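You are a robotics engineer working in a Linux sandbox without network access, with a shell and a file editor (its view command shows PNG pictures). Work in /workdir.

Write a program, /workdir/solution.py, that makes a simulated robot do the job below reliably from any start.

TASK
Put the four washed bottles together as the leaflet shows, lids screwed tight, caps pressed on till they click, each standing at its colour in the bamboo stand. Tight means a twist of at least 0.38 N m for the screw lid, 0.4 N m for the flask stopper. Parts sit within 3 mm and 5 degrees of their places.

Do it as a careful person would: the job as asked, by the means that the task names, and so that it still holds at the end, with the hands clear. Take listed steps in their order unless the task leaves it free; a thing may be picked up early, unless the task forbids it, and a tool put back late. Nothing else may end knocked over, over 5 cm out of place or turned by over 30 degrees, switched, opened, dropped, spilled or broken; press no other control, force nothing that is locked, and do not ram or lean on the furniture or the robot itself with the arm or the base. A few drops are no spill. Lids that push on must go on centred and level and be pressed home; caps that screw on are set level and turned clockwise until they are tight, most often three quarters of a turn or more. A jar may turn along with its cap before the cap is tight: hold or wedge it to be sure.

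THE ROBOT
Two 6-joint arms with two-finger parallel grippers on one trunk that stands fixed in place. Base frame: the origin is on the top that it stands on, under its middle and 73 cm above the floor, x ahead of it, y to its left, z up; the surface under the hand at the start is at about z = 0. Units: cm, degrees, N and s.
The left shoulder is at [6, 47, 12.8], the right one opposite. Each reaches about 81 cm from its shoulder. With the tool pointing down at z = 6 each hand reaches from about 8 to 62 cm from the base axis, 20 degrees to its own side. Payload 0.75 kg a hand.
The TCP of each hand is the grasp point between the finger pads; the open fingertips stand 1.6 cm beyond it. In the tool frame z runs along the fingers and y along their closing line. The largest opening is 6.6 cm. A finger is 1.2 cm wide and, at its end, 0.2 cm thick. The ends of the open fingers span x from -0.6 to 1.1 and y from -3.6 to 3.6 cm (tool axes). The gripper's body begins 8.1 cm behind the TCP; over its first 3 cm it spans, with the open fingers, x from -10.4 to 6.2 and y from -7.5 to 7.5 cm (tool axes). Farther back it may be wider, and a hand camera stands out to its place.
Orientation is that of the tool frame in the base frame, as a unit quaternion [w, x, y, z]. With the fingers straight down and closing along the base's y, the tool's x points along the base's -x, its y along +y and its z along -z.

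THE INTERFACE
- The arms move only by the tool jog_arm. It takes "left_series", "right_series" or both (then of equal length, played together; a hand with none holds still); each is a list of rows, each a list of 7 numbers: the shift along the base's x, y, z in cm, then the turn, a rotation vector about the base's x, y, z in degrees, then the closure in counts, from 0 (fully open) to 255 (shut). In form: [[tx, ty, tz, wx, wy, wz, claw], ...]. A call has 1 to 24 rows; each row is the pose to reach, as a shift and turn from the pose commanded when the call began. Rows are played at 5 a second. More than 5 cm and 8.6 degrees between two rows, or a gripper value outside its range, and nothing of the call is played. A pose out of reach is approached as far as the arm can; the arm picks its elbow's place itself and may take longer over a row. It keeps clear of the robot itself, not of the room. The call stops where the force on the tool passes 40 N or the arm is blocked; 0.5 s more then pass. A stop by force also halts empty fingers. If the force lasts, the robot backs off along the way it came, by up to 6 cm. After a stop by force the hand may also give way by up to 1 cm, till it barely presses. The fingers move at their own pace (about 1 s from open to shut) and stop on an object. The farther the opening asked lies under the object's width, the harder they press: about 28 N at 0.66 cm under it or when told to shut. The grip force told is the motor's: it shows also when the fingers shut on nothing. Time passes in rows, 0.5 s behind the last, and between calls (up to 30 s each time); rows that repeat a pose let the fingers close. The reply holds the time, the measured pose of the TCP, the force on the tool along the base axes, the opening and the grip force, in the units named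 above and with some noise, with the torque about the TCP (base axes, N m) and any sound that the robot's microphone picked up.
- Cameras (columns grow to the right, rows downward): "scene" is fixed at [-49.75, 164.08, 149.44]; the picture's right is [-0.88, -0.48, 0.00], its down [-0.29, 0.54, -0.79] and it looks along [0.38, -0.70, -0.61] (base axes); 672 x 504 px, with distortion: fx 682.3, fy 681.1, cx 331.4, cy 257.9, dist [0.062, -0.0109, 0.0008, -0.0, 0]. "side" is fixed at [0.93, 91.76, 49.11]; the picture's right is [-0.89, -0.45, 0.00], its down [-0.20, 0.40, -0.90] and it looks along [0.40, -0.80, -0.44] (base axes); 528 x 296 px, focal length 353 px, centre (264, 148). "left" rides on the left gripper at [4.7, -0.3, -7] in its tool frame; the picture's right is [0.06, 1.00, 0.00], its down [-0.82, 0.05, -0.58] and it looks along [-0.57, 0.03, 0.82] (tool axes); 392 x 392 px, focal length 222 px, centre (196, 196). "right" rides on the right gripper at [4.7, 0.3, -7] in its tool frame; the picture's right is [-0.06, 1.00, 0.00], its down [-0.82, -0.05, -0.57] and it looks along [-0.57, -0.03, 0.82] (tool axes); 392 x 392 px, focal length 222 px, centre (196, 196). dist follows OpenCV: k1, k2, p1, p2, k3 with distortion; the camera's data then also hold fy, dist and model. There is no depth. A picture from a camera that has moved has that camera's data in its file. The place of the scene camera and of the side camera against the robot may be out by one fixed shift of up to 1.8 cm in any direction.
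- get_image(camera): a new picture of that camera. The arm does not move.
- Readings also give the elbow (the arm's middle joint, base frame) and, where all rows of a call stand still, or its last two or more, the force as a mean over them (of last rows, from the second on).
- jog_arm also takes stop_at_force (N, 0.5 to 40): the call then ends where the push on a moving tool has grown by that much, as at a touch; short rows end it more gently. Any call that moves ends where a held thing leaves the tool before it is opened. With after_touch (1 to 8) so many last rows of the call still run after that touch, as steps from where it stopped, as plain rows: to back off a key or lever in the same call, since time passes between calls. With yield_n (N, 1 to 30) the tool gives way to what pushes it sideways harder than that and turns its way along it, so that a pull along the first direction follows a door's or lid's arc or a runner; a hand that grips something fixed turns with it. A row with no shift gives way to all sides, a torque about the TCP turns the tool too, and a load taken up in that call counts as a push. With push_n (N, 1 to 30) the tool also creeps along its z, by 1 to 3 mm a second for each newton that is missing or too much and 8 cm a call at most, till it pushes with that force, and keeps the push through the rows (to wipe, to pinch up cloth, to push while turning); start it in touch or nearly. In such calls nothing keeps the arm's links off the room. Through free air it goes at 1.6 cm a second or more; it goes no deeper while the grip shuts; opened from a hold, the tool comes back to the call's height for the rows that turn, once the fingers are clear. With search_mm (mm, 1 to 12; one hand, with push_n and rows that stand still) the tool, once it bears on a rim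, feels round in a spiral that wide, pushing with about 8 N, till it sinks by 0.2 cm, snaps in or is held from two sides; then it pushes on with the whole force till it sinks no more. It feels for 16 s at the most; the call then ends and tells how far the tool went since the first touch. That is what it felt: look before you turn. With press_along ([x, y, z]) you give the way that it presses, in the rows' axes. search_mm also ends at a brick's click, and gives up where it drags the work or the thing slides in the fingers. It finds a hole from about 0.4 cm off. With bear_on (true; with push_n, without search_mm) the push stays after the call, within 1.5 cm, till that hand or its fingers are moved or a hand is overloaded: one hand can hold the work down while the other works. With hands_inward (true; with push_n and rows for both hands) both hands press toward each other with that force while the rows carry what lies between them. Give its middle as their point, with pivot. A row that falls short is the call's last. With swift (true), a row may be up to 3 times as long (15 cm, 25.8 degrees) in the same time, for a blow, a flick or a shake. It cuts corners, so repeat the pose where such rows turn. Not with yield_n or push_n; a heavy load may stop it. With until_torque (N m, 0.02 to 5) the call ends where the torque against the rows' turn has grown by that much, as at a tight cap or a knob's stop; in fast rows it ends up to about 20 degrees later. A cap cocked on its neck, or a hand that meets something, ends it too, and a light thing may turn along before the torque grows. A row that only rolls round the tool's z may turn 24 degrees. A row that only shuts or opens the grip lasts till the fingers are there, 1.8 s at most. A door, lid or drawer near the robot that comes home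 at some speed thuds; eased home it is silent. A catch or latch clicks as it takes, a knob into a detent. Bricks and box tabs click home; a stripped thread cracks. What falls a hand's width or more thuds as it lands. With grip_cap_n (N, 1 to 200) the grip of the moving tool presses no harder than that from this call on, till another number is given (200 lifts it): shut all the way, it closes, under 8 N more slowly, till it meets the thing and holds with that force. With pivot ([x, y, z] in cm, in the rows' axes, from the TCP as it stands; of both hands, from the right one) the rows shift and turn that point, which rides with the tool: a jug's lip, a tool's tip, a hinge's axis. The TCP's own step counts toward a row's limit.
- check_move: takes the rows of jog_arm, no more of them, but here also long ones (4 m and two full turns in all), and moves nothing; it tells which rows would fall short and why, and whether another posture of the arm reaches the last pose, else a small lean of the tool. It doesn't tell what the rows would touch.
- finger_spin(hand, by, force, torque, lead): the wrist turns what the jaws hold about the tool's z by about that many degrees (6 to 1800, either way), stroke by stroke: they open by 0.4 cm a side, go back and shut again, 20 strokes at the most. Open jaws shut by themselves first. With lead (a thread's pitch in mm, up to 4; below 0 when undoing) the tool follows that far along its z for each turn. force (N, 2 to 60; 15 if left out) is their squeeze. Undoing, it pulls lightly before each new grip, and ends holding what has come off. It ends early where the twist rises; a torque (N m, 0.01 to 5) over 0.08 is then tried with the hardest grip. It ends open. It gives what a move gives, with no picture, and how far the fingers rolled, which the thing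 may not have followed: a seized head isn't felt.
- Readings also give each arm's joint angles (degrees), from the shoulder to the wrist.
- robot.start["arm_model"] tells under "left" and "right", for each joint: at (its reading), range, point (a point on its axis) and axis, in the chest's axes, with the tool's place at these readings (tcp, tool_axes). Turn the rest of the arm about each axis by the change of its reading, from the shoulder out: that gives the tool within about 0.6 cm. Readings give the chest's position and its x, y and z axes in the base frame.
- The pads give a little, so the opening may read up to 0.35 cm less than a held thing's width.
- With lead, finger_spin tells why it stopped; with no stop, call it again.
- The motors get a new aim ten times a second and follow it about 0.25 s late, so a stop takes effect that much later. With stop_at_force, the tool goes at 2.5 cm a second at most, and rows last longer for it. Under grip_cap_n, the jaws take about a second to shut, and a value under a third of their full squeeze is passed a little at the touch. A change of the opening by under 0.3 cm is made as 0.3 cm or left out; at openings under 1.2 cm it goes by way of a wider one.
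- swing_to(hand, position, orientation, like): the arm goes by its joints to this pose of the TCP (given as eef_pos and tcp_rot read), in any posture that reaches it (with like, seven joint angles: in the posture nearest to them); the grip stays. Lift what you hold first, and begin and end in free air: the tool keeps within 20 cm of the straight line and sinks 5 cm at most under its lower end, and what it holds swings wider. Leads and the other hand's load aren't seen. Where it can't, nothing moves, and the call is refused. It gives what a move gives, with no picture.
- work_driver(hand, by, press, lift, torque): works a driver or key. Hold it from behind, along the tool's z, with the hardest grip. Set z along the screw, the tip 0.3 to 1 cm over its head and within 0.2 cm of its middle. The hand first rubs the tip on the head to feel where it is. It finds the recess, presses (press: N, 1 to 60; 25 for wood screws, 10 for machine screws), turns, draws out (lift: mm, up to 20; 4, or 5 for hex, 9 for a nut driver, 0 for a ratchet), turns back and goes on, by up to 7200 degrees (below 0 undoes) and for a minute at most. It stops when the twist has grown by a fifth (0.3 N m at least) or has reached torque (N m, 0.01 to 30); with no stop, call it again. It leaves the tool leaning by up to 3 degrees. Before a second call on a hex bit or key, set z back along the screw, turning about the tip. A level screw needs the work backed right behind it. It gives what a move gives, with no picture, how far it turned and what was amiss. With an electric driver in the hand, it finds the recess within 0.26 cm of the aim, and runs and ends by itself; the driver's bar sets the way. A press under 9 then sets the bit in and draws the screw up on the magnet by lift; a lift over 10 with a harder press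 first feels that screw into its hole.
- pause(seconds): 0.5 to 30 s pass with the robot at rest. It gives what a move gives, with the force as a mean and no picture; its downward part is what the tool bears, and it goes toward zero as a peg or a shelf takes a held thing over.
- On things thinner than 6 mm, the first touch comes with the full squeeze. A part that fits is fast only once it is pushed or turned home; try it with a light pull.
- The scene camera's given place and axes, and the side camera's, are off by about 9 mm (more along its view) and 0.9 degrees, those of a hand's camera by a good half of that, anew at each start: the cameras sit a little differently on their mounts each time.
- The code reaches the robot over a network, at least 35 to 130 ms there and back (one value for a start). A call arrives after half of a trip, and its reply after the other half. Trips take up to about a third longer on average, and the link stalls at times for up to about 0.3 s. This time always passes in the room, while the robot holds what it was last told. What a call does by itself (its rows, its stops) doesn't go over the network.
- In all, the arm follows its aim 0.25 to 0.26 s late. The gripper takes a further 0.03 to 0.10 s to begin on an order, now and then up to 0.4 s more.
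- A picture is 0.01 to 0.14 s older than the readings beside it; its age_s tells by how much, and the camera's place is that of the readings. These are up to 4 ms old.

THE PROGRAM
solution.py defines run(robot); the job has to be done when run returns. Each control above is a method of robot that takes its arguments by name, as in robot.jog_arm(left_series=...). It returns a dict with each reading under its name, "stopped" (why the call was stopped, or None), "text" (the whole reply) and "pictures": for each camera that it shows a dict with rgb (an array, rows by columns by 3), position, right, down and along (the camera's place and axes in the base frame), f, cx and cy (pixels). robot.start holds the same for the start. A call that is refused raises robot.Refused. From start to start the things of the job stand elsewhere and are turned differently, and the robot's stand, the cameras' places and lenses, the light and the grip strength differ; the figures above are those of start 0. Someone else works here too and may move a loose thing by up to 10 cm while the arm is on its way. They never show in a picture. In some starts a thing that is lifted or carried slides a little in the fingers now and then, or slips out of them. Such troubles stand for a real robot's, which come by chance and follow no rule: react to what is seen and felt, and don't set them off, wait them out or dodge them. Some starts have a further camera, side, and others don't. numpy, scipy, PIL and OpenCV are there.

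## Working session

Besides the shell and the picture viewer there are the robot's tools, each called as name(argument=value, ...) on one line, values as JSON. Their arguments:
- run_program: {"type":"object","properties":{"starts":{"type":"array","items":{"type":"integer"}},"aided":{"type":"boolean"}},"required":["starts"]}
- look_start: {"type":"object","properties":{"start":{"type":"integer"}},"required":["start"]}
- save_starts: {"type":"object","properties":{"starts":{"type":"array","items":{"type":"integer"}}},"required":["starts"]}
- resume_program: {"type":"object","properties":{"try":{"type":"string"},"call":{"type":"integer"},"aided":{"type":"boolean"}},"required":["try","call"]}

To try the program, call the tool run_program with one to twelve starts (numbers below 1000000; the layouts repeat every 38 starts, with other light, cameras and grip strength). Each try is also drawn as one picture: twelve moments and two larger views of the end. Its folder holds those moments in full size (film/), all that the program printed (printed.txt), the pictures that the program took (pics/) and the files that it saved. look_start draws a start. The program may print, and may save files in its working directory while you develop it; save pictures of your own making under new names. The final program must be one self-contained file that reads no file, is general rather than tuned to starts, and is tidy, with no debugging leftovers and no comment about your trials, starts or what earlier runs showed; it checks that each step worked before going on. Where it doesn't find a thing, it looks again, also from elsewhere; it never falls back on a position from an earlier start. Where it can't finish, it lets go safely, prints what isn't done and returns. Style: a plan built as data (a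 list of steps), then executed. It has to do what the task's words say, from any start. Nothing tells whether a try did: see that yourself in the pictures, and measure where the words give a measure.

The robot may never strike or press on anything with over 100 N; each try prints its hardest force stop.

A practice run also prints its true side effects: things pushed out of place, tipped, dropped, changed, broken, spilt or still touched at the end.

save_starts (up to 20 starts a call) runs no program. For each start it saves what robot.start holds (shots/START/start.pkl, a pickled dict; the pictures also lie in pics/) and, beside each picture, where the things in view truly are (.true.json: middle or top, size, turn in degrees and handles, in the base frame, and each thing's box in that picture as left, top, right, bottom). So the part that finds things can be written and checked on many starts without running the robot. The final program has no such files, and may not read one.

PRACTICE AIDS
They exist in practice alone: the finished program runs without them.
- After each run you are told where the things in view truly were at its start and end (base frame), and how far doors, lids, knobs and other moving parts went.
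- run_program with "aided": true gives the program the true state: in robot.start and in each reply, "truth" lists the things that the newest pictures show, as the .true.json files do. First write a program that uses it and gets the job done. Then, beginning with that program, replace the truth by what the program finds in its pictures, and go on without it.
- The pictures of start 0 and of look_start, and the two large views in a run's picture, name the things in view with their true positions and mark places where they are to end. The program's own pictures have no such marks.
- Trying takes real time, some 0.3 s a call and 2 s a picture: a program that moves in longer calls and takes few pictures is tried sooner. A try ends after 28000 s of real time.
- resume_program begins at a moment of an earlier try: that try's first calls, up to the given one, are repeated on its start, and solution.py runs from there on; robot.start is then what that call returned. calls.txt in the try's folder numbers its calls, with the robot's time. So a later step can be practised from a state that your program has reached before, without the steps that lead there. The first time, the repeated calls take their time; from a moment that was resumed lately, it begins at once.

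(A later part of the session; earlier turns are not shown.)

```bash
cd /workdir; wc -l src/*.py dev/wrap.py; cat src/80_job.py
```

```text
    25 src/00_head.py
   170 src/10_kin.py
   228 src/20_things.py
   397 src/30_see.py
   139 src/35_find.py
   135 src/40_arm.py
   219 src/50_plan.py
   242 src/60_eyes.py
   240 src/70_hands.py
   414 src/80_job.py
   102 dev/wrap.py
  2311 total
# --------------------------------------------------------------------------- putting the bottles together

@dataclass(frozen=True)
class Step:
    action: str
    part: str
    base: str
    depth: float  # how far the part's foot ends under the top of its base


PLAN = [
    Step("insert", "infuser bottle", "stand", 2.6),
    Step("insert", "mixer bottle", "stand", 2.6),
    Step("insert", "tea flask", "stand", 2.6),
    Step("insert", "filter bottle", "stand", 2.6),
    Step("insert", "filter holder", "filter bottle", 7.0),
    Step("insert", "tea basket", "tea flask", 6.0),
    Step("sink", "wire ball", "mixer bottle", 14.6),
    Step("insert", "fruit basket", "infuser bottle", 8.5),
    Step("insert", "carbon filter", "filter holder", 3.6),
    Step("insert", "strainer", "mixer bottle", 1.4),
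    Step("insert", "pip sieve", "fruit basket", 0.9),
    Step("recheck", "carbon filter", "filter holder", 3.6),
    Step("screw", "yellow lid", "filter bottle", 1.25),
    Step("recheck", "tea basket", "tea flask", 6.0),
    Step("screw", "stopper", "tea flask", 1.25),
    Step("recheck", "strainer", "mixer bottle", 1.4),
    Step("screw", "blue lid", "mixer bottle", 1.25),
    Step("recheck", "pip sieve", "fruit basket", 0.9),
    Step("screw", "green lid", "infuser bottle", 1.25),
    Step("click", "yellow cap", "yellow lid", 1.5),
    Step("click", "red cup", "stopper", 2.95),
    Step("click", "blue cap", "blue lid", 1.5),
    Step("click", "green cap", "green lid", 1.5),
]
THREAD_START = 0.8  # how far a lid sinks over its neck before it is turned
TIGHT = 0.66  # N m as read at the wrist, which leaves well over 0.4 after the joints' friction
PRESSES = (8, 14, 19, 24, 29, 34)
LID_LIFT = 4.3  # from the grip on a lid to where the open fingers can swing over it
FINGERTIP = np.array([0.22, 0.0, 1.6])
CLICKS = {"click", "snap"}
ATTEMPTS = 6
# Offsets (in the direction of its swing, and across that) at which a part is tried on its opening.
FEELS = np.array([(0, 0), (1, 0), (-1, 0), (.5, .9), (-.5, -.9), (.5, -.9), (-.5, .9), (2, 0), (-2, 0),
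                  (1.5, .9), (-1.5, -.9), (1.5, -.9), (-1.5, .9), (3, 0), (-3, 0)])


class Job(Carrier):
    """Carries out the steps of the plan."""

    def base_of(self, step):
        return self.parts.get(step.base, self.stand)

    def mouth(self, step):
        """The middle of the opening or spout that a step's part goes to."""
        if step.base == "stand":
            return self.stand.to_world(self.stand.shape.hole(self.parts[step.part].colour)) + step.depth * UP
        return self.parts[step.base].top()

    def stack(self, step):
        """What the part of a step comes to touch or pass closely."""
        if step.base == "stand":
            return []
        return [part for part in self.parts.values() if part.base and part.bottle() is self.parts[step.base].bottle()]

    def headroom(self, step):
        return max([part.top()[2] - self.mouth(step)[2] for part in self.stack(step)] + [0])

    def vantage(self, arm, axes, above, marks):
        """Joints near those that hold the part at above, from which the camera sees much of one of the marks.

        Returns them and that mark, which is None if none shows well.
        """
        best, hold = (-np.inf, None, None), arm.held
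        others = [thing for thing in self.room.things if thing.at is not None]
        for back, aside in [(back, aside) for back in (0, 3, 6, 9, 13) for aside in (0, -3, 3, -6, 6)]:
            q = arm.model.joints(above + np.cross(axes[:, 1], UP) * -back + axes[:, 1] * aside - axes @ hold.at, axes)
            if in_range(q) and (back == aside == 0 or self.room.clearance(arm, q, hold=hold)[0] > 1.2):
                view = View(arm.model, q, arm.width)
                hold.carry(*arm.model.tool(q)[:2])
                for k, mark in enumerate(marks):
                    points = visible_outline(view, mark, others)[0]
                    worth = min(np.exp(-(np.linalg.norm(points - above, axis=1) / 12) ** 2).sum(), 70) * (0.4 if k else 1)
                    worth += 20 * (len(points) > 25) - 2.5 * math.hypot(back, aside)
                    best = max(best, (worth, q, mark if len(points) > 25 else None), key=lambda item: item[0])
        if best[1] is None:
            raise Trouble(f"the {hold.thing.name} cannot be brought to its place")
        return best[1:]

    def present(self, step, lowest, gap):
        """Fetches the part and holds it upright, its foot gap over the middle of the mouth."""
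        part, base = self.parts[step.part], self.base_of(step)
        sunk = self.stand.at[2]
        for member in self.rack():
            member.at = member.at - sunk * UP
        high = self.headroom(step) + 2.2
        arm, axes = self.fetch(part, self.mouth(step) - lowest * UP, lowest + high, self.stack(step))
        marks = self.rack() if base is self.stand else [base, *self.stack(step)]
        q, mark = self.vantage(arm, arm.held.upright(axes), self.mouth(step) + high * UP, marks)
        self.go(arm, q)
        shot = self.look(arm)
        self.measure_held(arm, shot)
        if mark and not self.measure(shot, mark, 1.2):
            raise Trouble(f"the {mark.name} is not seen at its place")
        for height, pace in ((high - 1, 2.0), (gap, 1.0)):
            arm.reach(arm.held.at, self.mouth(step) + height * UP, arm.held.upright(axes), pace)
            arm.settle(arm.held.at, self.mouth(step) + height * UP, arm.held.upright(axes), 0.15, 0.3, 3)
            self.check(arm)
        shot = self.look(arm)
        self.measure_held(arm, shot)
        self.measure(shot, base, 0.3)
        arm.settle(arm.held.at, self.mouth(step) + gap * UP, arm.held.upright(axes), 0.07, 0.25, 5)
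        self.check(arm)
        return arm, arm.held.upright(axes)

    def lower(self, arm, step, axes, depth, offset=0.0):
        """Lowers the held part's foot to this depth under the mouth; returns by how much it stays above that."""
        goal = self.mouth(step) - depth * UP + offset
        arm.reach(arm.held.at, goal, axes, 0.8)
        self.check(arm)
        arm.held.carry(*arm.pose())
        self.note("lower", step.part, arm.held.thing.at - goal, arm.force)
        return arm.held.thing.at[2] - goal[2]

    def seat(self, step):
        """Takes a step's part as part of the rack from now on."""
        part = self.parts[step.part]
        part.base, part.at, part.axes = self.base_of(step), self.mouth(step) - step.depth * UP, np.eye(3)

    def is_seated(self, shot, step):
        """Whether this picture shows a step's part upright at its place."""
        part = self.parts[step.part]
        self.measure(shot, self.base_of(step), 0.8)
        others = [thing for thing in self.room.things if thing.at is not None and thing is not part]
        probe = replace(part)
        match = lock(shot, probe, others, 0.8)
        count, share, _ = fit([shot], probe, others, np.diag([.3, .3, .4, 3, 3, 0])[:5], probe.top(), (3, 2, 1.5))
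        self.note("inspect", part.name, probe.top() - part.top(), lean(probe.axes), match, count, share, shot, probe)
        return match > 0.2 and share > 0.35 and np.abs(probe.top() - part.top()).max() < 0.7 and lean(probe.axes) < 6

    def looks_seated(self, step):
        return any(self.is_seated(shot, step) for shot in self.looks_at(self.parts[step.part].top()))

    def leave(self, arm, step):
        """Lets the part go, and checks in a picture that it has got to its place."""
        self.let_go(arm)
        self.seat(step)
        if not self.is_seated(self.look(arm), step):
            self.confirm(step)

    def confirm(self, step):
        """Looks at a step's part from several sides, and searches the table for it if it is not seen at its place."""
        if not self.looks_seated(step):
            self.doubt(step, "is not seen to sit right", everywhere=True)

    def doubt(self, step, reason, everywhere):
        """Searches the table for a part that was not confirmed at its place; if it is not there, it is left."""
        part = self.parts[step.part]
        self.find_again(part, everywhere)
        if part.at is not None:
            raise Trouble(f"the {part.name} fell off")
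        self.seat(step)
        print(f"The {part.name} {reason}.")

    def feel_in(self, arm, step, axes, depth):
        """Feels with the held part's foot for the opening, most of all in the direction that it can swing in."""
        frame = np.array([unit(np.cross(axes[:, 1], UP)), axes[:, 1]]) * (0.17 if step.action == "click" else 0.3)
        for k, offset in enumerate(FEELS @ frame):
            if k:
                arm.reach(arm.held.at, self.mouth(step) + offset + 0.5 * UP, axes, 1.0)
                arm.settle(arm.held.at, self.mouth(step) + offset + 0.5 * UP, axes, 0.07, 0.25, 4)
            if self.lower(arm, step, axes, depth, offset) < 0.55:
                return offset
        raise Trouble(f"the {step.part} does not go in")

    def insert(self, step):
        """Lowers a part into its opening as far as the fingers can follow, and lets it go."""
        if self.parts[step.part].base is None:
            depth = min(step.depth - 0.1, self.parts[step.part].shape.grip - 0.15)
            arm, axes = self.present(step, depth, 0.55)
            offset = self.feel_in(arm, step, axes, 1.0) if depth > 1.3 else np.zeros(3)
            if self.lower(arm, step, axes, depth, offset) > 0.6:
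                raise Trouble(f"the {step.part} does not go down to its seat")
            self.leave(arm, step)

    def recheck(self, step):
        """Looks whether a part that was put in earlier is still there, and puts it in again if it has come off."""
        if self.parts[step.part].base:
            self.confirm(step)
        self.insert(step)

    def sink(self, step):
        """Lets a part go at the mouth of its bottle, and listens for it to land."""
        arm, axes = self.present(step, 0, 0.4)
        self.lower(arm, step, axes, 0)
        arm.heard.clear()
        self.let_go(arm)
        self.seat(step)
        if "thud" not in arm.heard:
            self.doubt(step, "was not heard to land", everywhere=False)

    def stacked_with(self, part):
        return [other for other in self.parts.values() if other.base and other.bottle() is part.bottle()]

    def best_stroke(self, part, longest, wedge=np.zeros(3)):
        """The arm and its tool axes, ten degrees apart, for the best clockwise turn (up to longest) that it can give a lid.

        The turn must also be possible with the bottle leaning by the rotation vector wedge.
        """
        best, foot, turns = (0, None, None), part.bottle().at, np.arange(150, -151, -10)
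        for arm, tilt in product(self.arms, range(0, 41, 4)):
            axes = tool_axes(heading(arm.side, part.at) + turns, tilt)
            tcp = part.at + grip_point(part.shape, tilt) - axes @ TIP
            q = np.array([arm.model.joints(foot + (tcp - foot) @ spin(wedge).T, spin(wedge) @ axes),
                          arm.model.joints(tcp, axes), arm.model.joints(tcp + LID_LIFT * UP, axes)])
            good = (in_range(q) & (q[..., 2] > 36) & (np.abs(q[..., 3:]) < [70, 110, 150]).all(-1)).all(0)
            good[1:] &= np.abs(np.diff(q, axis=1)).max((0, 2)) < 25
            safety = np.zeros(len(turns))
            if good.any():
                gaps = self.room.clearance(arm, q[:, good].reshape(-1, 6), OPEN, ignore=self.stacked_with(part))
                safety[good] = np.interp(gaps.reshape(3, -1).min(0), [-1, 0.1, 0.5, 1.2], [0.001, 0.1, 0.55, 1])
            for first, last in combinations(range(len(turns)), 2):
                degrees = turns[first] - turns[last]
                worth = (degrees - abs(turns[first] + turns[last]) / 100) * (1 - tilt / 70) * safety[first:last + 1].min()
                if degrees <= longest and worth > best[0]:
                    best = worth, arm, axes[first:last + 1]
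        if best[1] is None:
            raise Trouble(f"the {part.name} cannot be turned")
        return best[1:]

    def grip_lid(self, arm, part, axes):
        """Brings the fingers down round a lid that sits on its bottle, and shuts them."""
        inside, above = grip_point(part.shape, lean(axes)), LID_LIFT * UP
        tcp, tool = arm.pose()
        if np.linalg.norm(tcp + tool @ TIP - part.at - inside - above) < 1.0 and abs(lean(tool) - lean(axes)) < 3:
            ends = [(bearing(frame) - heading(arm.side, part.at) + 180) % 360 - 180 for frame in (tool, axes)]
            arm.follow([self.joints_for(arm, TIP, part.at + inside + above, about(2, yaw) @ axes)
                        for yaw in np.linspace(ends[0] - ends[1], 0, 12)[1:]])
        else:
            self.go(arm, self.joints_for(arm, TIP, part.at + inside + above, axes))
        if not self.measure(self.look(arm), part, 0.6):
            raise Trouble(f"the {part.name} is not seen on its bottle")
        arm.reach(TIP, part.at + inside + 3.2 * UP, axes, 1.0)
        arm.settle(TIP, part.at + inside + 3.2 * UP, axes, 0.15, 0.5, 3)
        arm.reach(TIP, part.at + inside, axes, 1.0)
        arm.settle(TIP, part.at + inside, axes, 0.13, 0.3, 3)
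        self.check(arm)
        arm.set_width(0)
        if abs(arm.width - part.shape.width + 0.1) > 0.5:
            raise Trouble(f"the fingers missed the {part.name}")

    def release_lid(self, arm, middle, axes):
        arm.set_width(OPEN)
        axes = about(2, bearing(arm.pose()[1]) - bearing(axes)) @ axes
        arm.reach(TIP, middle + LID_LIFT * UP, axes, 1.5)
        arm.settle(TIP, middle + LID_LIFT * UP, axes, 0.5, 0.5, 3)

    def run_down(self, part):
        """Gives a lid one clockwise stroke, pressing on it so that the bottle stays. Returns the degrees turned."""
        arm, stroke = self.best_stroke(part, 160)
        self.grip_lid(arm, part, stroke[0])
        (tcp, tool), path, degrees = arm.pose(), [arm.q] * 2, 10 * (len(stroke) - 1)
        for angle in np.linspace(0, degrees, int(degrees / 7.6) + 2)[1:]:
            path.append(arm.model.refine(path[-1], TIP, tcp + tool @ TIP, about(2, -angle) @ tool, 1.0))
        arm.play(path, push_n=11, press_along=DOWN)
        self.check(arm)
        self.note("run down", part.name, arm.side, lean(tool), degrees, arm.torque[2], arm.pose()[0] + arm.pose()[1] @ TIP - tcp - tool @ TIP)
        self.note("T", arm, part)
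        self.press(arm, 2, 3)
        self.release_lid(arm, tcp + tool @ TIP, stroke[0])
        return degrees

    def tighten(self, part, most):
        """Leans the bottle by up to most degrees, till it jams in its hole, and turns its lid. True if that is tight."""
        hinge = np.cross(UP, -np.sign(self.stand.axes[0, 1]) * self.stand.axes[:, 1])
        arm, stroke = self.best_stroke(part, 70, hinge * most)
        self.grip_lid(arm, part, stroke[0])
        (tcp, tool), foot, path, leaning, twist = arm.pose(), part.bottle().at, [arm.q] * 2, 9.0, 0.0
        middle = tcp + tool @ TIP
        for tip in spin(np.outer(np.linspace(0, leaning, 6)[1:], hinge)):
            path.append(arm.model.refine(path[-1], TIP, foot + tip @ (middle - foot), tip @ tool, 1.0))
        arm.play(path, push_n=12, press_along=DOWN)
        for _ in range(2 * len(stroke) - 2):
            self.check(arm)
            more = min(0.6, most - leaning) if twist < 0.5 else 0.0
            leaning += more
            axis = spin(hinge * leaning) @ UP
            arm.jog([np.r_[0, 0, 0, more * hinge - 5 * axis]], pivot=list(foot - arm.pose()[0]))
            twist = (arm.torque + np.cross(arm.pose()[1] @ -TIP, arm.force) / 100) @ axis
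            self.note("  twist", leaning, twist, arm.torque, arm.force)
            if twist > TIGHT:
                break
        self.note("T", arm, part)
        arm.forget_lag(arm.q)
        axes = about(2, bearing(spin(-hinge * leaning) @ arm.pose()[1]) - bearing(tool)) @ tool
        arm.play([arm.model.refine(arm.q, TIP, foot + tip @ (middle - foot), tip @ axes, 1.0)
                  for tip in spin(np.outer([8, 6, 4, 2, 0, 0], hinge))], push_n=3, press_along=DOWN)
        self.release_lid(arm, middle, stroke[0])
        return twist > TIGHT

    def screw(self, step):
        """Sets a lid level on the thread of its bottle, runs it down and tightens it."""
        part, turned = self.parts[step.part], 0
        if part.base is None:
            arm, axes = self.present(step, THREAD_START, 0.5)
            self.feel_in(arm, step, axes, THREAD_START + 0.1)
            self.press(arm, 5)
            self.note("set on", arm.held.thing.at - self.mouth(step))
            self.leave(arm, replace(step, depth=THREAD_START))
        while turned < 470:
            turned += self.run_down(part)
        for most in np.linspace(12.5, 15, 8):
            if self.tighten(part, most):
                break
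            self.run_down(part)
        else:
            print(f"The {part.name} was not felt to get tight.")
        self.seat(step)

    def press_home(self, arm, step, point, axes, forces):
        """Presses harder and harder, a point of the tool frame kept over the mouth. True as soon as a click is heard."""
        for force in forces:
            self.press(arm, force, 4, arm.model.refine(arm.q, point, np.r_[self.mouth(step)[:2], arm.point(point)[2]], axes))
            self.note("press", step.part, force, arm.point(point) - self.mouth(step), arm.force)
            if arm.heard & CLICKS or arm.point(point)[2] < self.mouth(step)[2] - step.depth - 0.3:
                break
        self.press(arm, 2, 4)
        return bool(arm.heard & CLICKS)

    def press_with_tips(self, step):
        """Presses on the middle of a cap with shut fingers. True if it is heard to click."""
        part = self.parts[step.part]
        options = [(cost, arm, axes) for arm in self.arms
                   for cost, axes in zip(*self.grips(arm, part, part.top() - part.shape.grip * UP, 3, self.stack(step)))]
        _, arm, axes = min(options, key=lambda option: option[0])
        self.go(arm, self.joints_for(arm, FINGERTIP, part.top() + 2.5 * UP, axes))
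        if not self.measure(self.look(arm), part, 0.8):
            raise Trouble(f"the {part.name} is not seen at its place")
        arm.set_width(0)
        arm.reach(FINGERTIP, part.top() + 0.6 * UP, axes, 1.0)
        arm.settle(FINGERTIP, part.top() + 0.6 * UP, axes, 0.15, 0.3, 3)
        arm.heard.clear()
        clicked = self.press_home(arm, step, FINGERTIP, axes, PRESSES)
        self.withdraw(arm)
        arm.set_width(OPEN)
        return clicked

    def click(self, step):
        """Presses a cap on till it is heard to click."""
        if self.parts[step.part].base is None:
            arm, axes = self.present(step, step.depth, 0.5)
            arm.heard.clear()
            self.feel_in(arm, step, axes, 1.0)
            self.lower(arm, step, axes, step.depth - 0.4)
            clicked = self.press_home(arm, step, arm.held.at, axes, PRESSES[:4])
            self.leave(arm, step)
            if clicked:
                return
        if not self.press_with_tips(step):
            print(f"The {step.part} was not heard to click.")

    def recover(self, step):
        """After a trouble: empties the hands, and finds out where the stand and the step's part are now."""
        part = self.parts[step.part]
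        for arm in self.arms:
            self.free_hand(arm)
        near = part.at
        if part.base is None:
            part.at = None
        self.find_rack()
        if near is not None and np.linalg.norm((near - self.mouth(step))[:2]) < 2.5:
            self.seat(step)
            if self.looks_seated(step):
                return
        part.at = near
        self.find_again(part)

    def carry_out(self, step):
        """Does one step, and begins it anew after a trouble."""
        actions = {"insert": self.insert, "sink": self.sink, "recheck": self.recheck, "screw": self.screw, "click": self.click}
        for attempt in range(ATTEMPTS):
            try:
                if attempt:
                    self.recover(step)
                return actions[step.action](step)
            except FAULTS as trouble:
                print(f"Trouble: {trouble}.")
                self.note("TROUBLE", trouble)
        raise Trouble(f"gave up on the {step.part}")

    def finish(self):
        """Leaves both hands empty and well clear of everything."""
        for arm in self.arms:
            try:
                self.free_hand(arm)
                self.travel(arm, self.polar(arm, *PARKED))
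            except FAULTS as trouble:
                print(f"Trouble: {trouble}.")


def run(robot):
    job, steps = Job(robot), list(PLAN)
    try:
        job.survey()
        while steps:
            job.carry_out(steps[0])
            steps.pop(0)
    except FAULTS as trouble:
        print(f"Stopping: {trouble}.")
    job.finish()
    for step in steps:
        print(f"Not done: {step.action} {step.part} ({step.base}).")
    if not steps:
        print("All steps are done.")
```

```bash
cd /workdir; cat src/00_head.py src/10_kin.py src/20_things.py
```

```text
"""Puts the four washed bottles together in the bamboo stand, in the order of the leaflet.

Units are cm, degrees and N. Both hand cameras are calibrated on the things on the table, every
part is found and measured in their pictures, and each step is checked before the next begins.
"""
import math
import re
from dataclasses import dataclass, field, replace
from itertools import combinations, product

import cv2
import numpy as np
from scipy.sparse import csr_matrix
from scipy.sparse.csgraph import dijkstra
from scipy.spatial.distance import cdist
from scipy.spatial.transform import Rotation


class Trouble(Exception):
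    """A step did not go as it should."""


FAULTS = (Trouble, ValueError)  # a fit or a pose that has no solution raises ValueError


# --------------------------------------------------------------------------- geometry

UP = np.array([0.0, 0.0, 1.0])
SIDES = {"left": -1, "right": 1}
SHOULDER = {"left": np.array([6.0, 47.0, 12.8]), "right": np.array([6.0, -47.0, 12.8])}
UPPER_ARM, UPPER_BEND, FOREARM, HAND = math.hypot(30, 6), math.degrees(math.atan2(6, 30)), 30.0, 19.97
JOINT_LOW = np.array([-170.0, -100.0, 22.0, -100.0, -100.0, -165.0])
JOINT_HIGH = np.array([170.0, 69.0, 174.0, 100.0, 122.0, 165.0])
OPEN = 6.6
TIP = np.array([0.22, 0.0, 1.3])  # the point between the pads that does the gripping, tool frame


def unit(v):
    return v / np.maximum(np.linalg.norm(v, axis=-1, keepdims=True), 1e-12)


def spin(vector):
    """Rotation matrices of rotation vectors in degrees."""
    return Rotation.from_rotvec(np.asarray(vector, float), degrees=True).as_matrix()


def spin_of(matrix):
    return Rotation.from_matrix(matrix).as_rotvec(degrees=True)


def about(axis, degrees):
    """Rotation matrices about the x (0), y (1) or z (2) axis."""
    angle = np.radians(degrees)
    i, j = (axis + 1) % 3, (axis + 2) % 3
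    matrix = np.zeros(np.shape(angle) + (3, 3))
    matrix[..., axis, axis] = 1
    matrix[..., i, i] = matrix[..., j, j] = np.cos(angle)
    matrix[..., j, i] = np.sin(angle)
    matrix[..., i, j] = -np.sin(angle)
    return matrix


def rotate(matrix, vector):
    return np.einsum("...ij,...j->...i", matrix, vector)


def tool_axes(yaw, tilt=0.0, roll=0.0):
    """Fingers down, leaning by tilt towards the heading yaw, then rolled about themselves."""
    return about(2, yaw) @ about(1, 180 - np.asarray(tilt, float)) @ about(2, roll)


def lean(axes):
    """Degrees between a frame's z and the vertical."""
    return math.degrees(math.acos(min(1.0, abs(axes[2, 2]))))


def bearing(axes):
    """The yaw of a tool that closes along a level line."""
    return math.degrees(math.atan2(-axes[0, 1], axes[1, 1]))


def heading(side, point):
    offset = np.asarray(point)[..., :2] - SHOULDER[side][:2]
    return np.degrees(np.arctan2(offset[..., 1], offset[..., 0]))


def forward(side, q):
    """TCP, tool axes, elbow and wrist of the ideal arm."""
    q, sign = np.asarray(q, float), SIDES[side]
    axes = about(2, sign * q[..., 0])
    elbow = SHOULDER[side] + (axes @ about(1, q[..., 1] + UPPER_BEND))[..., 2] * UPPER_ARM
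    axes = axes @ about(1, q[..., 1] + q[..., 2])
    wrist = elbow + axes[..., 2] * FOREARM
    axes = axes @ about(2, sign * q[..., 3]) @ about(1, q[..., 4]) @ about(2, sign * q[..., 5])
    return wrist + axes[..., 2] * HAND, axes, elbow, wrist


def inverse(side, tcp, axes):
    """Joints of the ideal arm with the forearm rolled least; NaN where out of reach."""
    sign = SIDES[side]
    wrist = np.asarray(tcp) - axes[..., 2] * HAND - SHOULDER[side]
    cosine = ((wrist ** 2).sum(-1) - UPPER_ARM ** 2 - FOREARM ** 2) / (2 * UPPER_ARM * FOREARM)
    bend = np.arccos(np.clip(cosine, -1, 1))
    swing = np.degrees(np.arctan2(wrist[..., 1], wrist[..., 0]))
    lift = np.degrees(np.arctan2(np.hypot(wrist[..., 0], wrist[..., 1]), wrist[..., 2])
                      - np.arctan2(FOREARM * np.sin(bend), UPPER_ARM + FOREARM * np.cos(bend)))
    bend = np.degrees(bend)
    rest = np.swapaxes(about(2, swing) @ about(1, lift + bend), -1, -2) @ axes
    way = np.where(rest[..., 0, 2] < 0, -1.0, 1.0)
    q = np.stack([sign * swing, lift - UPPER_BEND, bend + UPPER_BEND,
                  sign * np.degrees(np.arctan2(way * rest[..., 1, 2], way * rest[..., 0, 2])),
                  way * np.degrees(np.arccos(np.clip(rest[..., 2, 2], -1, 1))),
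                  sign * np.degrees(np.arctan2(way * rest[..., 2, 1], -way * rest[..., 2, 0]))], -1)
    return np.where((np.abs(cosine) < 1)[..., None], q, np.nan)


def in_range(q):
    return ((q >= JOINT_LOW) & (q <= JOINT_HIGH)).all(-1)


def slopes(pose_of, x, step=0.01):
    """A pose (point, axes) and its 6 x n derivative (cm, degrees) by the vector x."""
    points, axes = pose_of(x + np.vstack([np.zeros(len(x)), step * np.eye(len(x))]))[:2]
    change = np.hstack([points[1:] - points[0], spin_of(axes[1:] @ axes[0].T)])
    return points[0], axes[0], change.T / step


def difference(point, axes, from_point, from_axes):
    return np.r_[point - from_point, spin_of(axes @ from_axes.T)]


class Model:
    """Where one arm's tool and camera truly are, given its joint readings.

    The errors are: six joint offsets, three sags under gravity, the tilt and shift of the arm's
    foot, and the shift and turn of the camera on its mount.
    """
    SPREAD = np.array([1.5, 1.5, 1.5, 3, 3, 3, .4, .4, .4, .25, .25, .2, .2, .2, .35, .35, .5, .35, .35, .35])

    def __init__(self, side):
        self.side = side
        self.error = np.zeros(20)
        self.prior, self.prior_weight = np.zeros(20), np.diag(self.SPREAD ** -2.0)
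        mirror = -SIDES[side]
        self.lens = np.array([4.72, -0.285 * mirror, -7.03])
        self.lens_axes = Rotation.from_matrix(np.array([[.0605 * mirror, .998, 0], [-.8165, .0495 * mirror, -.575],
                                                        [-.574, .035 * mirror, .818]]).T).as_matrix()

    def offsets(self, q, error):
        forearm = np.sin(np.radians(q[..., 1] + q[..., 2]))
        upper = np.sin(np.radians(q[..., 1] + UPPER_BEND))
        hand = np.sin(np.radians(q[..., 1] + q[..., 2] + q[..., 4]))
        nil = np.zeros_like(hand * error[..., 0])
        return error[..., :6] + np.stack([nil, error[..., 6] * (upper + 0.6 * forearm - 1),
                                          error[..., 7] * (forearm + 0.4 * hand - 1), nil,
                                          error[..., 8] * hand, nil], -1)

    def foot(self, error):
        return about(0, error[..., 9]) @ about(1, error[..., 10]), SHOULDER[self.side] + error[..., 11:14]

    def tool(self, q, error=None):
        error = self.error if error is None else error
        tcp, axes, elbow, wrist = forward(self.side, q + self.offsets(q, error))
        tilt, origin = self.foot(error)
        return rotate(tilt, tcp - SHOULDER[self.side]) + origin, tilt @ axes, elbow, wrist

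    def mount(self, error=None):
        error = self.error if error is None else error
        return self.lens + error[..., 14:17], spin(error[..., 17:20]) @ self.lens_axes

    def camera(self, q, error=None):
        tcp, axes = self.tool(q, error)[:2]
        lens, lens_axes = self.mount(error)
        return tcp + rotate(axes, lens), axes @ lens_axes

    def joints(self, tcp, axes):
        """Readings that bring the tool near this true pose."""
        q = inverse(self.side, np.asarray(tcp) - self.error[11:14], axes)
        return q - self.offsets(q, self.error)

    def refine(self, q, point, goal, axes, yaw_weight=0.05):
        """Readings near q that put a point of the tool frame at goal, with these tool axes."""
        def pose_of(joints):
            tcp, tool = self.tool(joints)[:2]
            return tcp + tool @ point, tool

        weight = np.array([10, 10, 10, 1, 1, yaw_weight])
        for _ in range(6):
            at, tool, slope = slopes(pose_of, q)
            slope, miss = slope * weight[:, None], difference(goal, axes, at, tool) * weight
            step = np.linalg.solve(slope.T @ slope + 0.001 * np.eye(6), slope.T @ miss)
            q = q + step * min(1, 10 / max(np.abs(step).max(), 1e-9))
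            if np.abs(step).max() < 0.02:
                break
        return q
# --------------------------------------------------------------------------- the things and their shapes

def ring(radius, height, count, x=0.0, y=0.0):
    """Points and tangents of a level circle."""
    angle = (np.arange(count) + 0.5) * 2 * np.pi / count
    cos, sin = np.cos(angle), np.sin(angle)
    return np.c_[x + radius * cos, y + radius * sin, np.full(count, height)], np.c_[-sin, cos, np.zeros(count)]


def stroke(a, b, count, margin=0.15):
    """Points and tangents of a straight edge."""
    a, b = np.array(a, float), np.array(b, float)
    return a + (b - a) * np.linspace(margin, 1 - margin, count)[:, None], np.tile(unit(b - a), (count, 1))


def joined(edges):
    return np.vstack([edge[0] for edge in edges]), np.vstack([edge[1] for edge in edges])


class Turned:
    """A solid of revolution: its outer profile and bore as (radius, height), and the circles that show."""

    def __init__(self, outer, bore=(), rings=(), grip=0.0):
        self.outer, self.bore, self.rings = np.array(outer, float), np.array(bore, float), list(rings)
        self.radius, self.height = self.outer.max(0)
        self.grip = grip  # how far down the fingertips reach when they take it
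        self.width = self.width_at(grip + 0.4)

    def radius_at(self, height):
        return np.interp(height, self.outer[:, 1] + 1e-6 * np.arange(len(self.outer)), self.outer[:, 0], 0, 0)

    def width_at(self, height):
        """What the fingers meet when the middle of their pads is at this height."""
        return 2 * self.radius_at(np.linspace(height - 0.5, height + 0.6, 20)).max()

    def outline(self, eye, spacing):
        edges = [ring(r, z, int(np.clip(2 * np.pi * r / spacing, 10, 56))) for r, z in self.rings]
        bearing, away = math.atan2(eye[1], eye[0]), math.hypot(eye[0], eye[1])
        for (r0, z0), (r1, z1) in zip(self.outer, self.outer[1:]):
            if z1 - z0 > max(0.45, 0.7 * abs(r1 - r0)):
                cosine = (r0 + (r1 - r0) / (z1 - z0) * (eye[2] - z0)) / max(away, 1e-6)
                count = int(np.clip((z1 - z0) * away / np.linalg.norm(eye - [0, 0, z0]) / spacing, 1, 14))
                for angle in bearing + np.array([-1, 1]) * math.acos(cosine) if abs(cosine) < 0.97 else ():
                    cos, sin = math.cos(angle), math.sin(angle)
                    edges.append(stroke([r0 * cos, r0 * sin, z0], [r1 * cos, r1 * sin, z1], count, 0.5 / count))
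        return joined(edges)

    def hides(self, points, eye, margin):
        """Whether the solid, grown by margin, lies between these points and the eye."""
        ray = eye - points
        square = np.maximum((ray[:, :2] ** 2).sum(1), 1e-9)
        middle = -(points[:, :2] * ray[:, :2]).sum(1) / square
        half = np.sqrt(np.maximum(middle ** 2 - ((points[:, :2] ** 2).sum(1) - (self.radius + abs(margin)) ** 2) / square, 0))
        rise = np.where(np.abs(ray[:, 2]) < 1e-6, 1e-6, ray[:, 2])
        ends = np.sort(np.c_[(-margin - points[:, 2]) / rise, (self.height + margin - points[:, 2]) / rise], 1)
        first = np.maximum(np.maximum(middle - half, ends[:, 0]), 0)
        last = np.minimum(np.minimum(middle + half, ends[:, 1]), 1)
        probe = points[:, None] + np.linspace(first, last, 26).T[:, 1:-1, None] * ray[:, None]
        radius, height = np.hypot(probe[..., 0], probe[..., 1]), np.clip(probe[..., 2], 1e-3, self.height - 1e-3)
        solid = radius < np.minimum(self.radius_at(height - 0.02 * (margin < 0)), self.radius_at(height)) + margin
        if len(self.bore) and margin < 0:
            solid &= radius > np.interp(height, self.bore[:, 1], self.bore[:, 0], -1) - margin
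        return solid.any(1) & (last > first)


class StandShape:
    """The bamboo stand; x runs along it from the green hole to the yellow one."""
    HALF = np.array([18.5, 4.7])
    radius, height = 19.1, 3.4
    FLOOR, MARK_Y = 0.8, -3.745
    HOLES = {"green": (-13.5, 2.915), "blue": (-4.5, 3.015), "red": (4.5, 3.015), "yellow": (13.5, 2.815)}

    def hole(self, colour):
        return np.array([self.HOLES[colour][0], 0.31, self.FLOOR])

    def outline(self, eye, spacing):
        (length, width), top, edges = self.HALF, self.height, []
        for x, radius in self.HOLES.values():
            edges.append(ring(radius, top, 36, x, 0.31))
            points, tangents = ring(radius, 0.87, 22, x, 0.31)
            mouth = points + (eye - points) * (top - 0.87) / max(eye[2] - 0.87, 3)
            seen = np.hypot(mouth[:, 0] - x, mouth[:, 1] - 0.31) < radius - 0.5
            edges.append((points[seen], tangents[seen]))
            for way in (-1, 1):
                y = self.MARK_Y + 0.54 * way
                edges.append(stroke((x - 2.195, y, top), (x + 2.195, y, top), 5))
                edges.append(stroke((x + 2.195 * way, -4.285, top), (x + 2.195 * way, -3.205, top), 2, 0.35))
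        for way in (-1, 1):
            edges.append(stroke((-length, way * width, top), (length, way * width, top), 26, 0.06))
            edges.append(stroke((way * length, -width, top), (way * length, width, top), 8, 0.2))
        return joined(edges)

    def hides(self, points, eye, margin):
        if margin < 0:
            return np.zeros(len(points), bool)
        part = np.clip((self.height + margin - points[:, 2]) / np.maximum(eye[2] - points[:, 2], 1e-3), 0, 1)
        probe = points[:, None] + (part[:, None] * np.linspace(0, 1, 6))[..., None] * (eye - points)[:, None]
        return (np.abs(probe[..., :2]) < self.HALF + margin).all(-1).any(1) & (part > 0)


def bottle(radius, height, neck, bore):
    """A bottle with a band round its middle, gripped by its neck."""
    band, shoulder = radius + 0.04, height - 2.28
    return Turned([(radius - 0.2, 0), (radius, 0.2), (radius, 6.9), (band, 6.9), (band, 11.1), (radius, 11.1),
                   (radius, shoulder), (neck, height - 1.65), (neck, height)], [(bore, 0.4), (bore, height)],
                  [(neck, height), (bore, height), (band, 6.9), (band, 11.1), (radius - 0.05, 0.05), (radius - 0.02, shoulder)],
                  grip=height - 1.3)


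def basket(radius, height, foot, taper):
    """A tapered cup that hangs by its flange, and is gripped by it."""
    collar, bore, body, flange = radius - 0.26, radius - 0.55, radius - 0.35, height - 1.2
    return Turned([(foot, 0), (body, taper), (body, flange), (radius, flange), (radius, height - 1), (collar, height - 1),
                   (collar, height)], [(foot - 0.3, 0.3), (bore, taper), (bore, height)],
                  [(collar, height), (bore, height), (radius, height - 1), (radius, flange), (foot, 0)], grip=max(flange - 0.7, 0.85))


def plug(radius, height, body, foot):
    """An insert with a flat top, gripped by its knob."""
    flange, top = height - 1.6, height - 1.4
    return Turned([(foot, 0), (body, 0.6), (body, flange), (radius, flange), (radius, top), (0.6, top), (0.6, height)], (),
                  [(0.57, height - 0.03), (radius, top), (radius, flange), (foot, 0)], grip=height - 1.15)


def lid(radius, height):
    top = height - 1.52
    return Turned([(radius, 0), (radius, top - 0.06), (radius - 0.06, top), (1.11, top), (1.11, height)],
                  [(0.79, 0), (0.79, height)], [(1.11, height), (0.79, height), (radius - 0.02, top - 0.02), (radius, 0)], grip=0.6)


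class Cap(Turned):
    """A cylinder with a rounded top edge, of which only the far side shows as an outline."""

    def __init__(self, radius, height, rounding, grip):
        super().__init__([(radius, 0), (radius, height - rounding), (radius - rounding, height)], (), [(radius, 0)], grip)
        self.rounding = rounding

    def outline(self, eye, spacing):
        rim, tangents = ring(self.radius - self.rounding, self.height - self.rounding, int(np.clip(7 * self.radius / spacing, 12, 56)))
        normals = unit(np.cross(tangents, eye - rim))
        far = normals[:, 2] > 0
        return joined([super().outline(eye, spacing), ((rim + self.rounding * normals)[far], tangents[far])])


class Ball(Turned):
    def __init__(self, radius, height):
        angles = np.radians([19, 50, 75, 105, 130, 161])
        super().__init__(np.c_[radius * np.sin(angles), (height / 2 - radius * np.cos(angles)).clip(0, height)], grip=0.9)

    def outline(self, eye, spacing):
        middle = self.height / 2 * UP
        away, way = np.linalg.norm(eye - middle), unit(eye - middle)
        across = unit(np.cross(way, [0.01, 0, 1]))
        frame, sunk = np.array([across, np.cross(way, across), way]), self.radius ** 2 / away
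        points, tangents = ring(math.sqrt(self.radius ** 2 - sunk ** 2) + 0.01, sunk, int(np.clip(12 / spacing, 12, 48)))
        return middle + points @ frame, tangents @ frame


# name: colour, shape
PARTS = {
    "tea flask": ("red", bottle(2.9, 16.5, 2.1, 1.9)),
    "mixer bottle": ("blue", bottle(2.9, 15.0, 2.5, 2.25)),
    "infuser bottle": ("green", bottle(2.8, 16.0, 2.4, 2.15)),
    "filter bottle": ("yellow", bottle(2.7, 17.0, 2.3, 2.05)),
    "fruit basket": ("green", basket(2.35, 9.7, 1.68, 6.5)),
    "filter holder": ("yellow", basket(2.25, 8.2, 1.52, 5.5)),
    "blue lid": ("blue", lid(2.9, 4.4)),
    "green lid": ("green", lid(2.8, 4.6)),
    "yellow lid": ("yellow", lid(2.7, 4.6)),
    "red cup": ("red", Cap(2.9, 3.5, 0.35, 1.0)),
    "strainer": ("blue", basket(2.45, 2.6, 1.75, 0.6)),
    "blue cap": ("blue", Cap(1.55, 1.9, 0.33, 0.5)),
    "green cap": ("green", Cap(1.55, 1.9, 0.33, 0.5)),
    "yellow cap": ("yellow", Cap(1.55, 1.9, 0.33, 0.5)),
    "stopper": ("black", Cap(2.5, 2.9, 0.15, 0.6)),
    "carbon filter": ("black", plug(1.9, 5.2, 1.5, 1.25)),
    "tea basket": ("plain", basket(2.05, 7.2, 1.35, 4.8)),
    "pip sieve": ("plain", plug(2.1, 2.5, 1.6, 1.38)),
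    "wire ball": ("plain", Ball(1.9, 3.6)),
}


@dataclass(eq=False)
class Thing:
    name: str
    colour: str
    shape: object
    at: np.ndarray = None  # the middle of its foot; None until it is found
    axes: np.ndarray = field(default_factory=lambda: np.eye(3))
    base: "Thing" = None  # what it has been put on or into

    def bottle(self):
        """The lowest part of the stack that it belongs to."""
        return self.base.bottle() if self.base and self.base.base else self

    def top(self):
        return self.to_world([0, 0, self.shape.height])

    def middle(self):
        return self.to_world([0, 0, self.shape.height / 2])

    def stands(self):
        return self.axes[2, 2] > 0.7

    def laid(self, yaw, propped=0):
        """The same thing lying on its side with its middle over the origin, its top towards yaw and raised by some degrees."""
        (radius, height), half, slope = self.shape.outer.T, self.shape.height / 2, np.arange(-15, 45)
        rises = (np.outer(np.cos(np.radians(slope)), radius) - np.outer(np.sin(np.radians(slope)), height - half)).max(1)
        rest = rises[:31].argmin() + propped
        axes = about(2, yaw) @ about(1, 90 - slope[rest])
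        return replace(self, at=rises[rest] * UP - half * axes[:, 2], axes=axes)

    def swings(self, yaw, pitch):
        """The turns, as rows for a fit, that a thing is free to make while it lies."""
        return np.array([[0, 0, 0, 0, 0, yaw], [0, 0, 0, *unit(np.cross(self.axes[:, 2], UP)) * pitch]])

    def to_world(self, points):
        return np.asarray(points) @ self.axes.T + self.at

    def to_own(self, points):
        return (np.asarray(points) - self.at) @ self.axes

    def shift(self, step, pivot):
        """Moves it by a shift and a turn (six numbers) about pivot."""
        turn = spin(step[3:])
        self.at, self.axes = pivot + turn @ (self.at - pivot) + step[:3], turn @ self.axes
```

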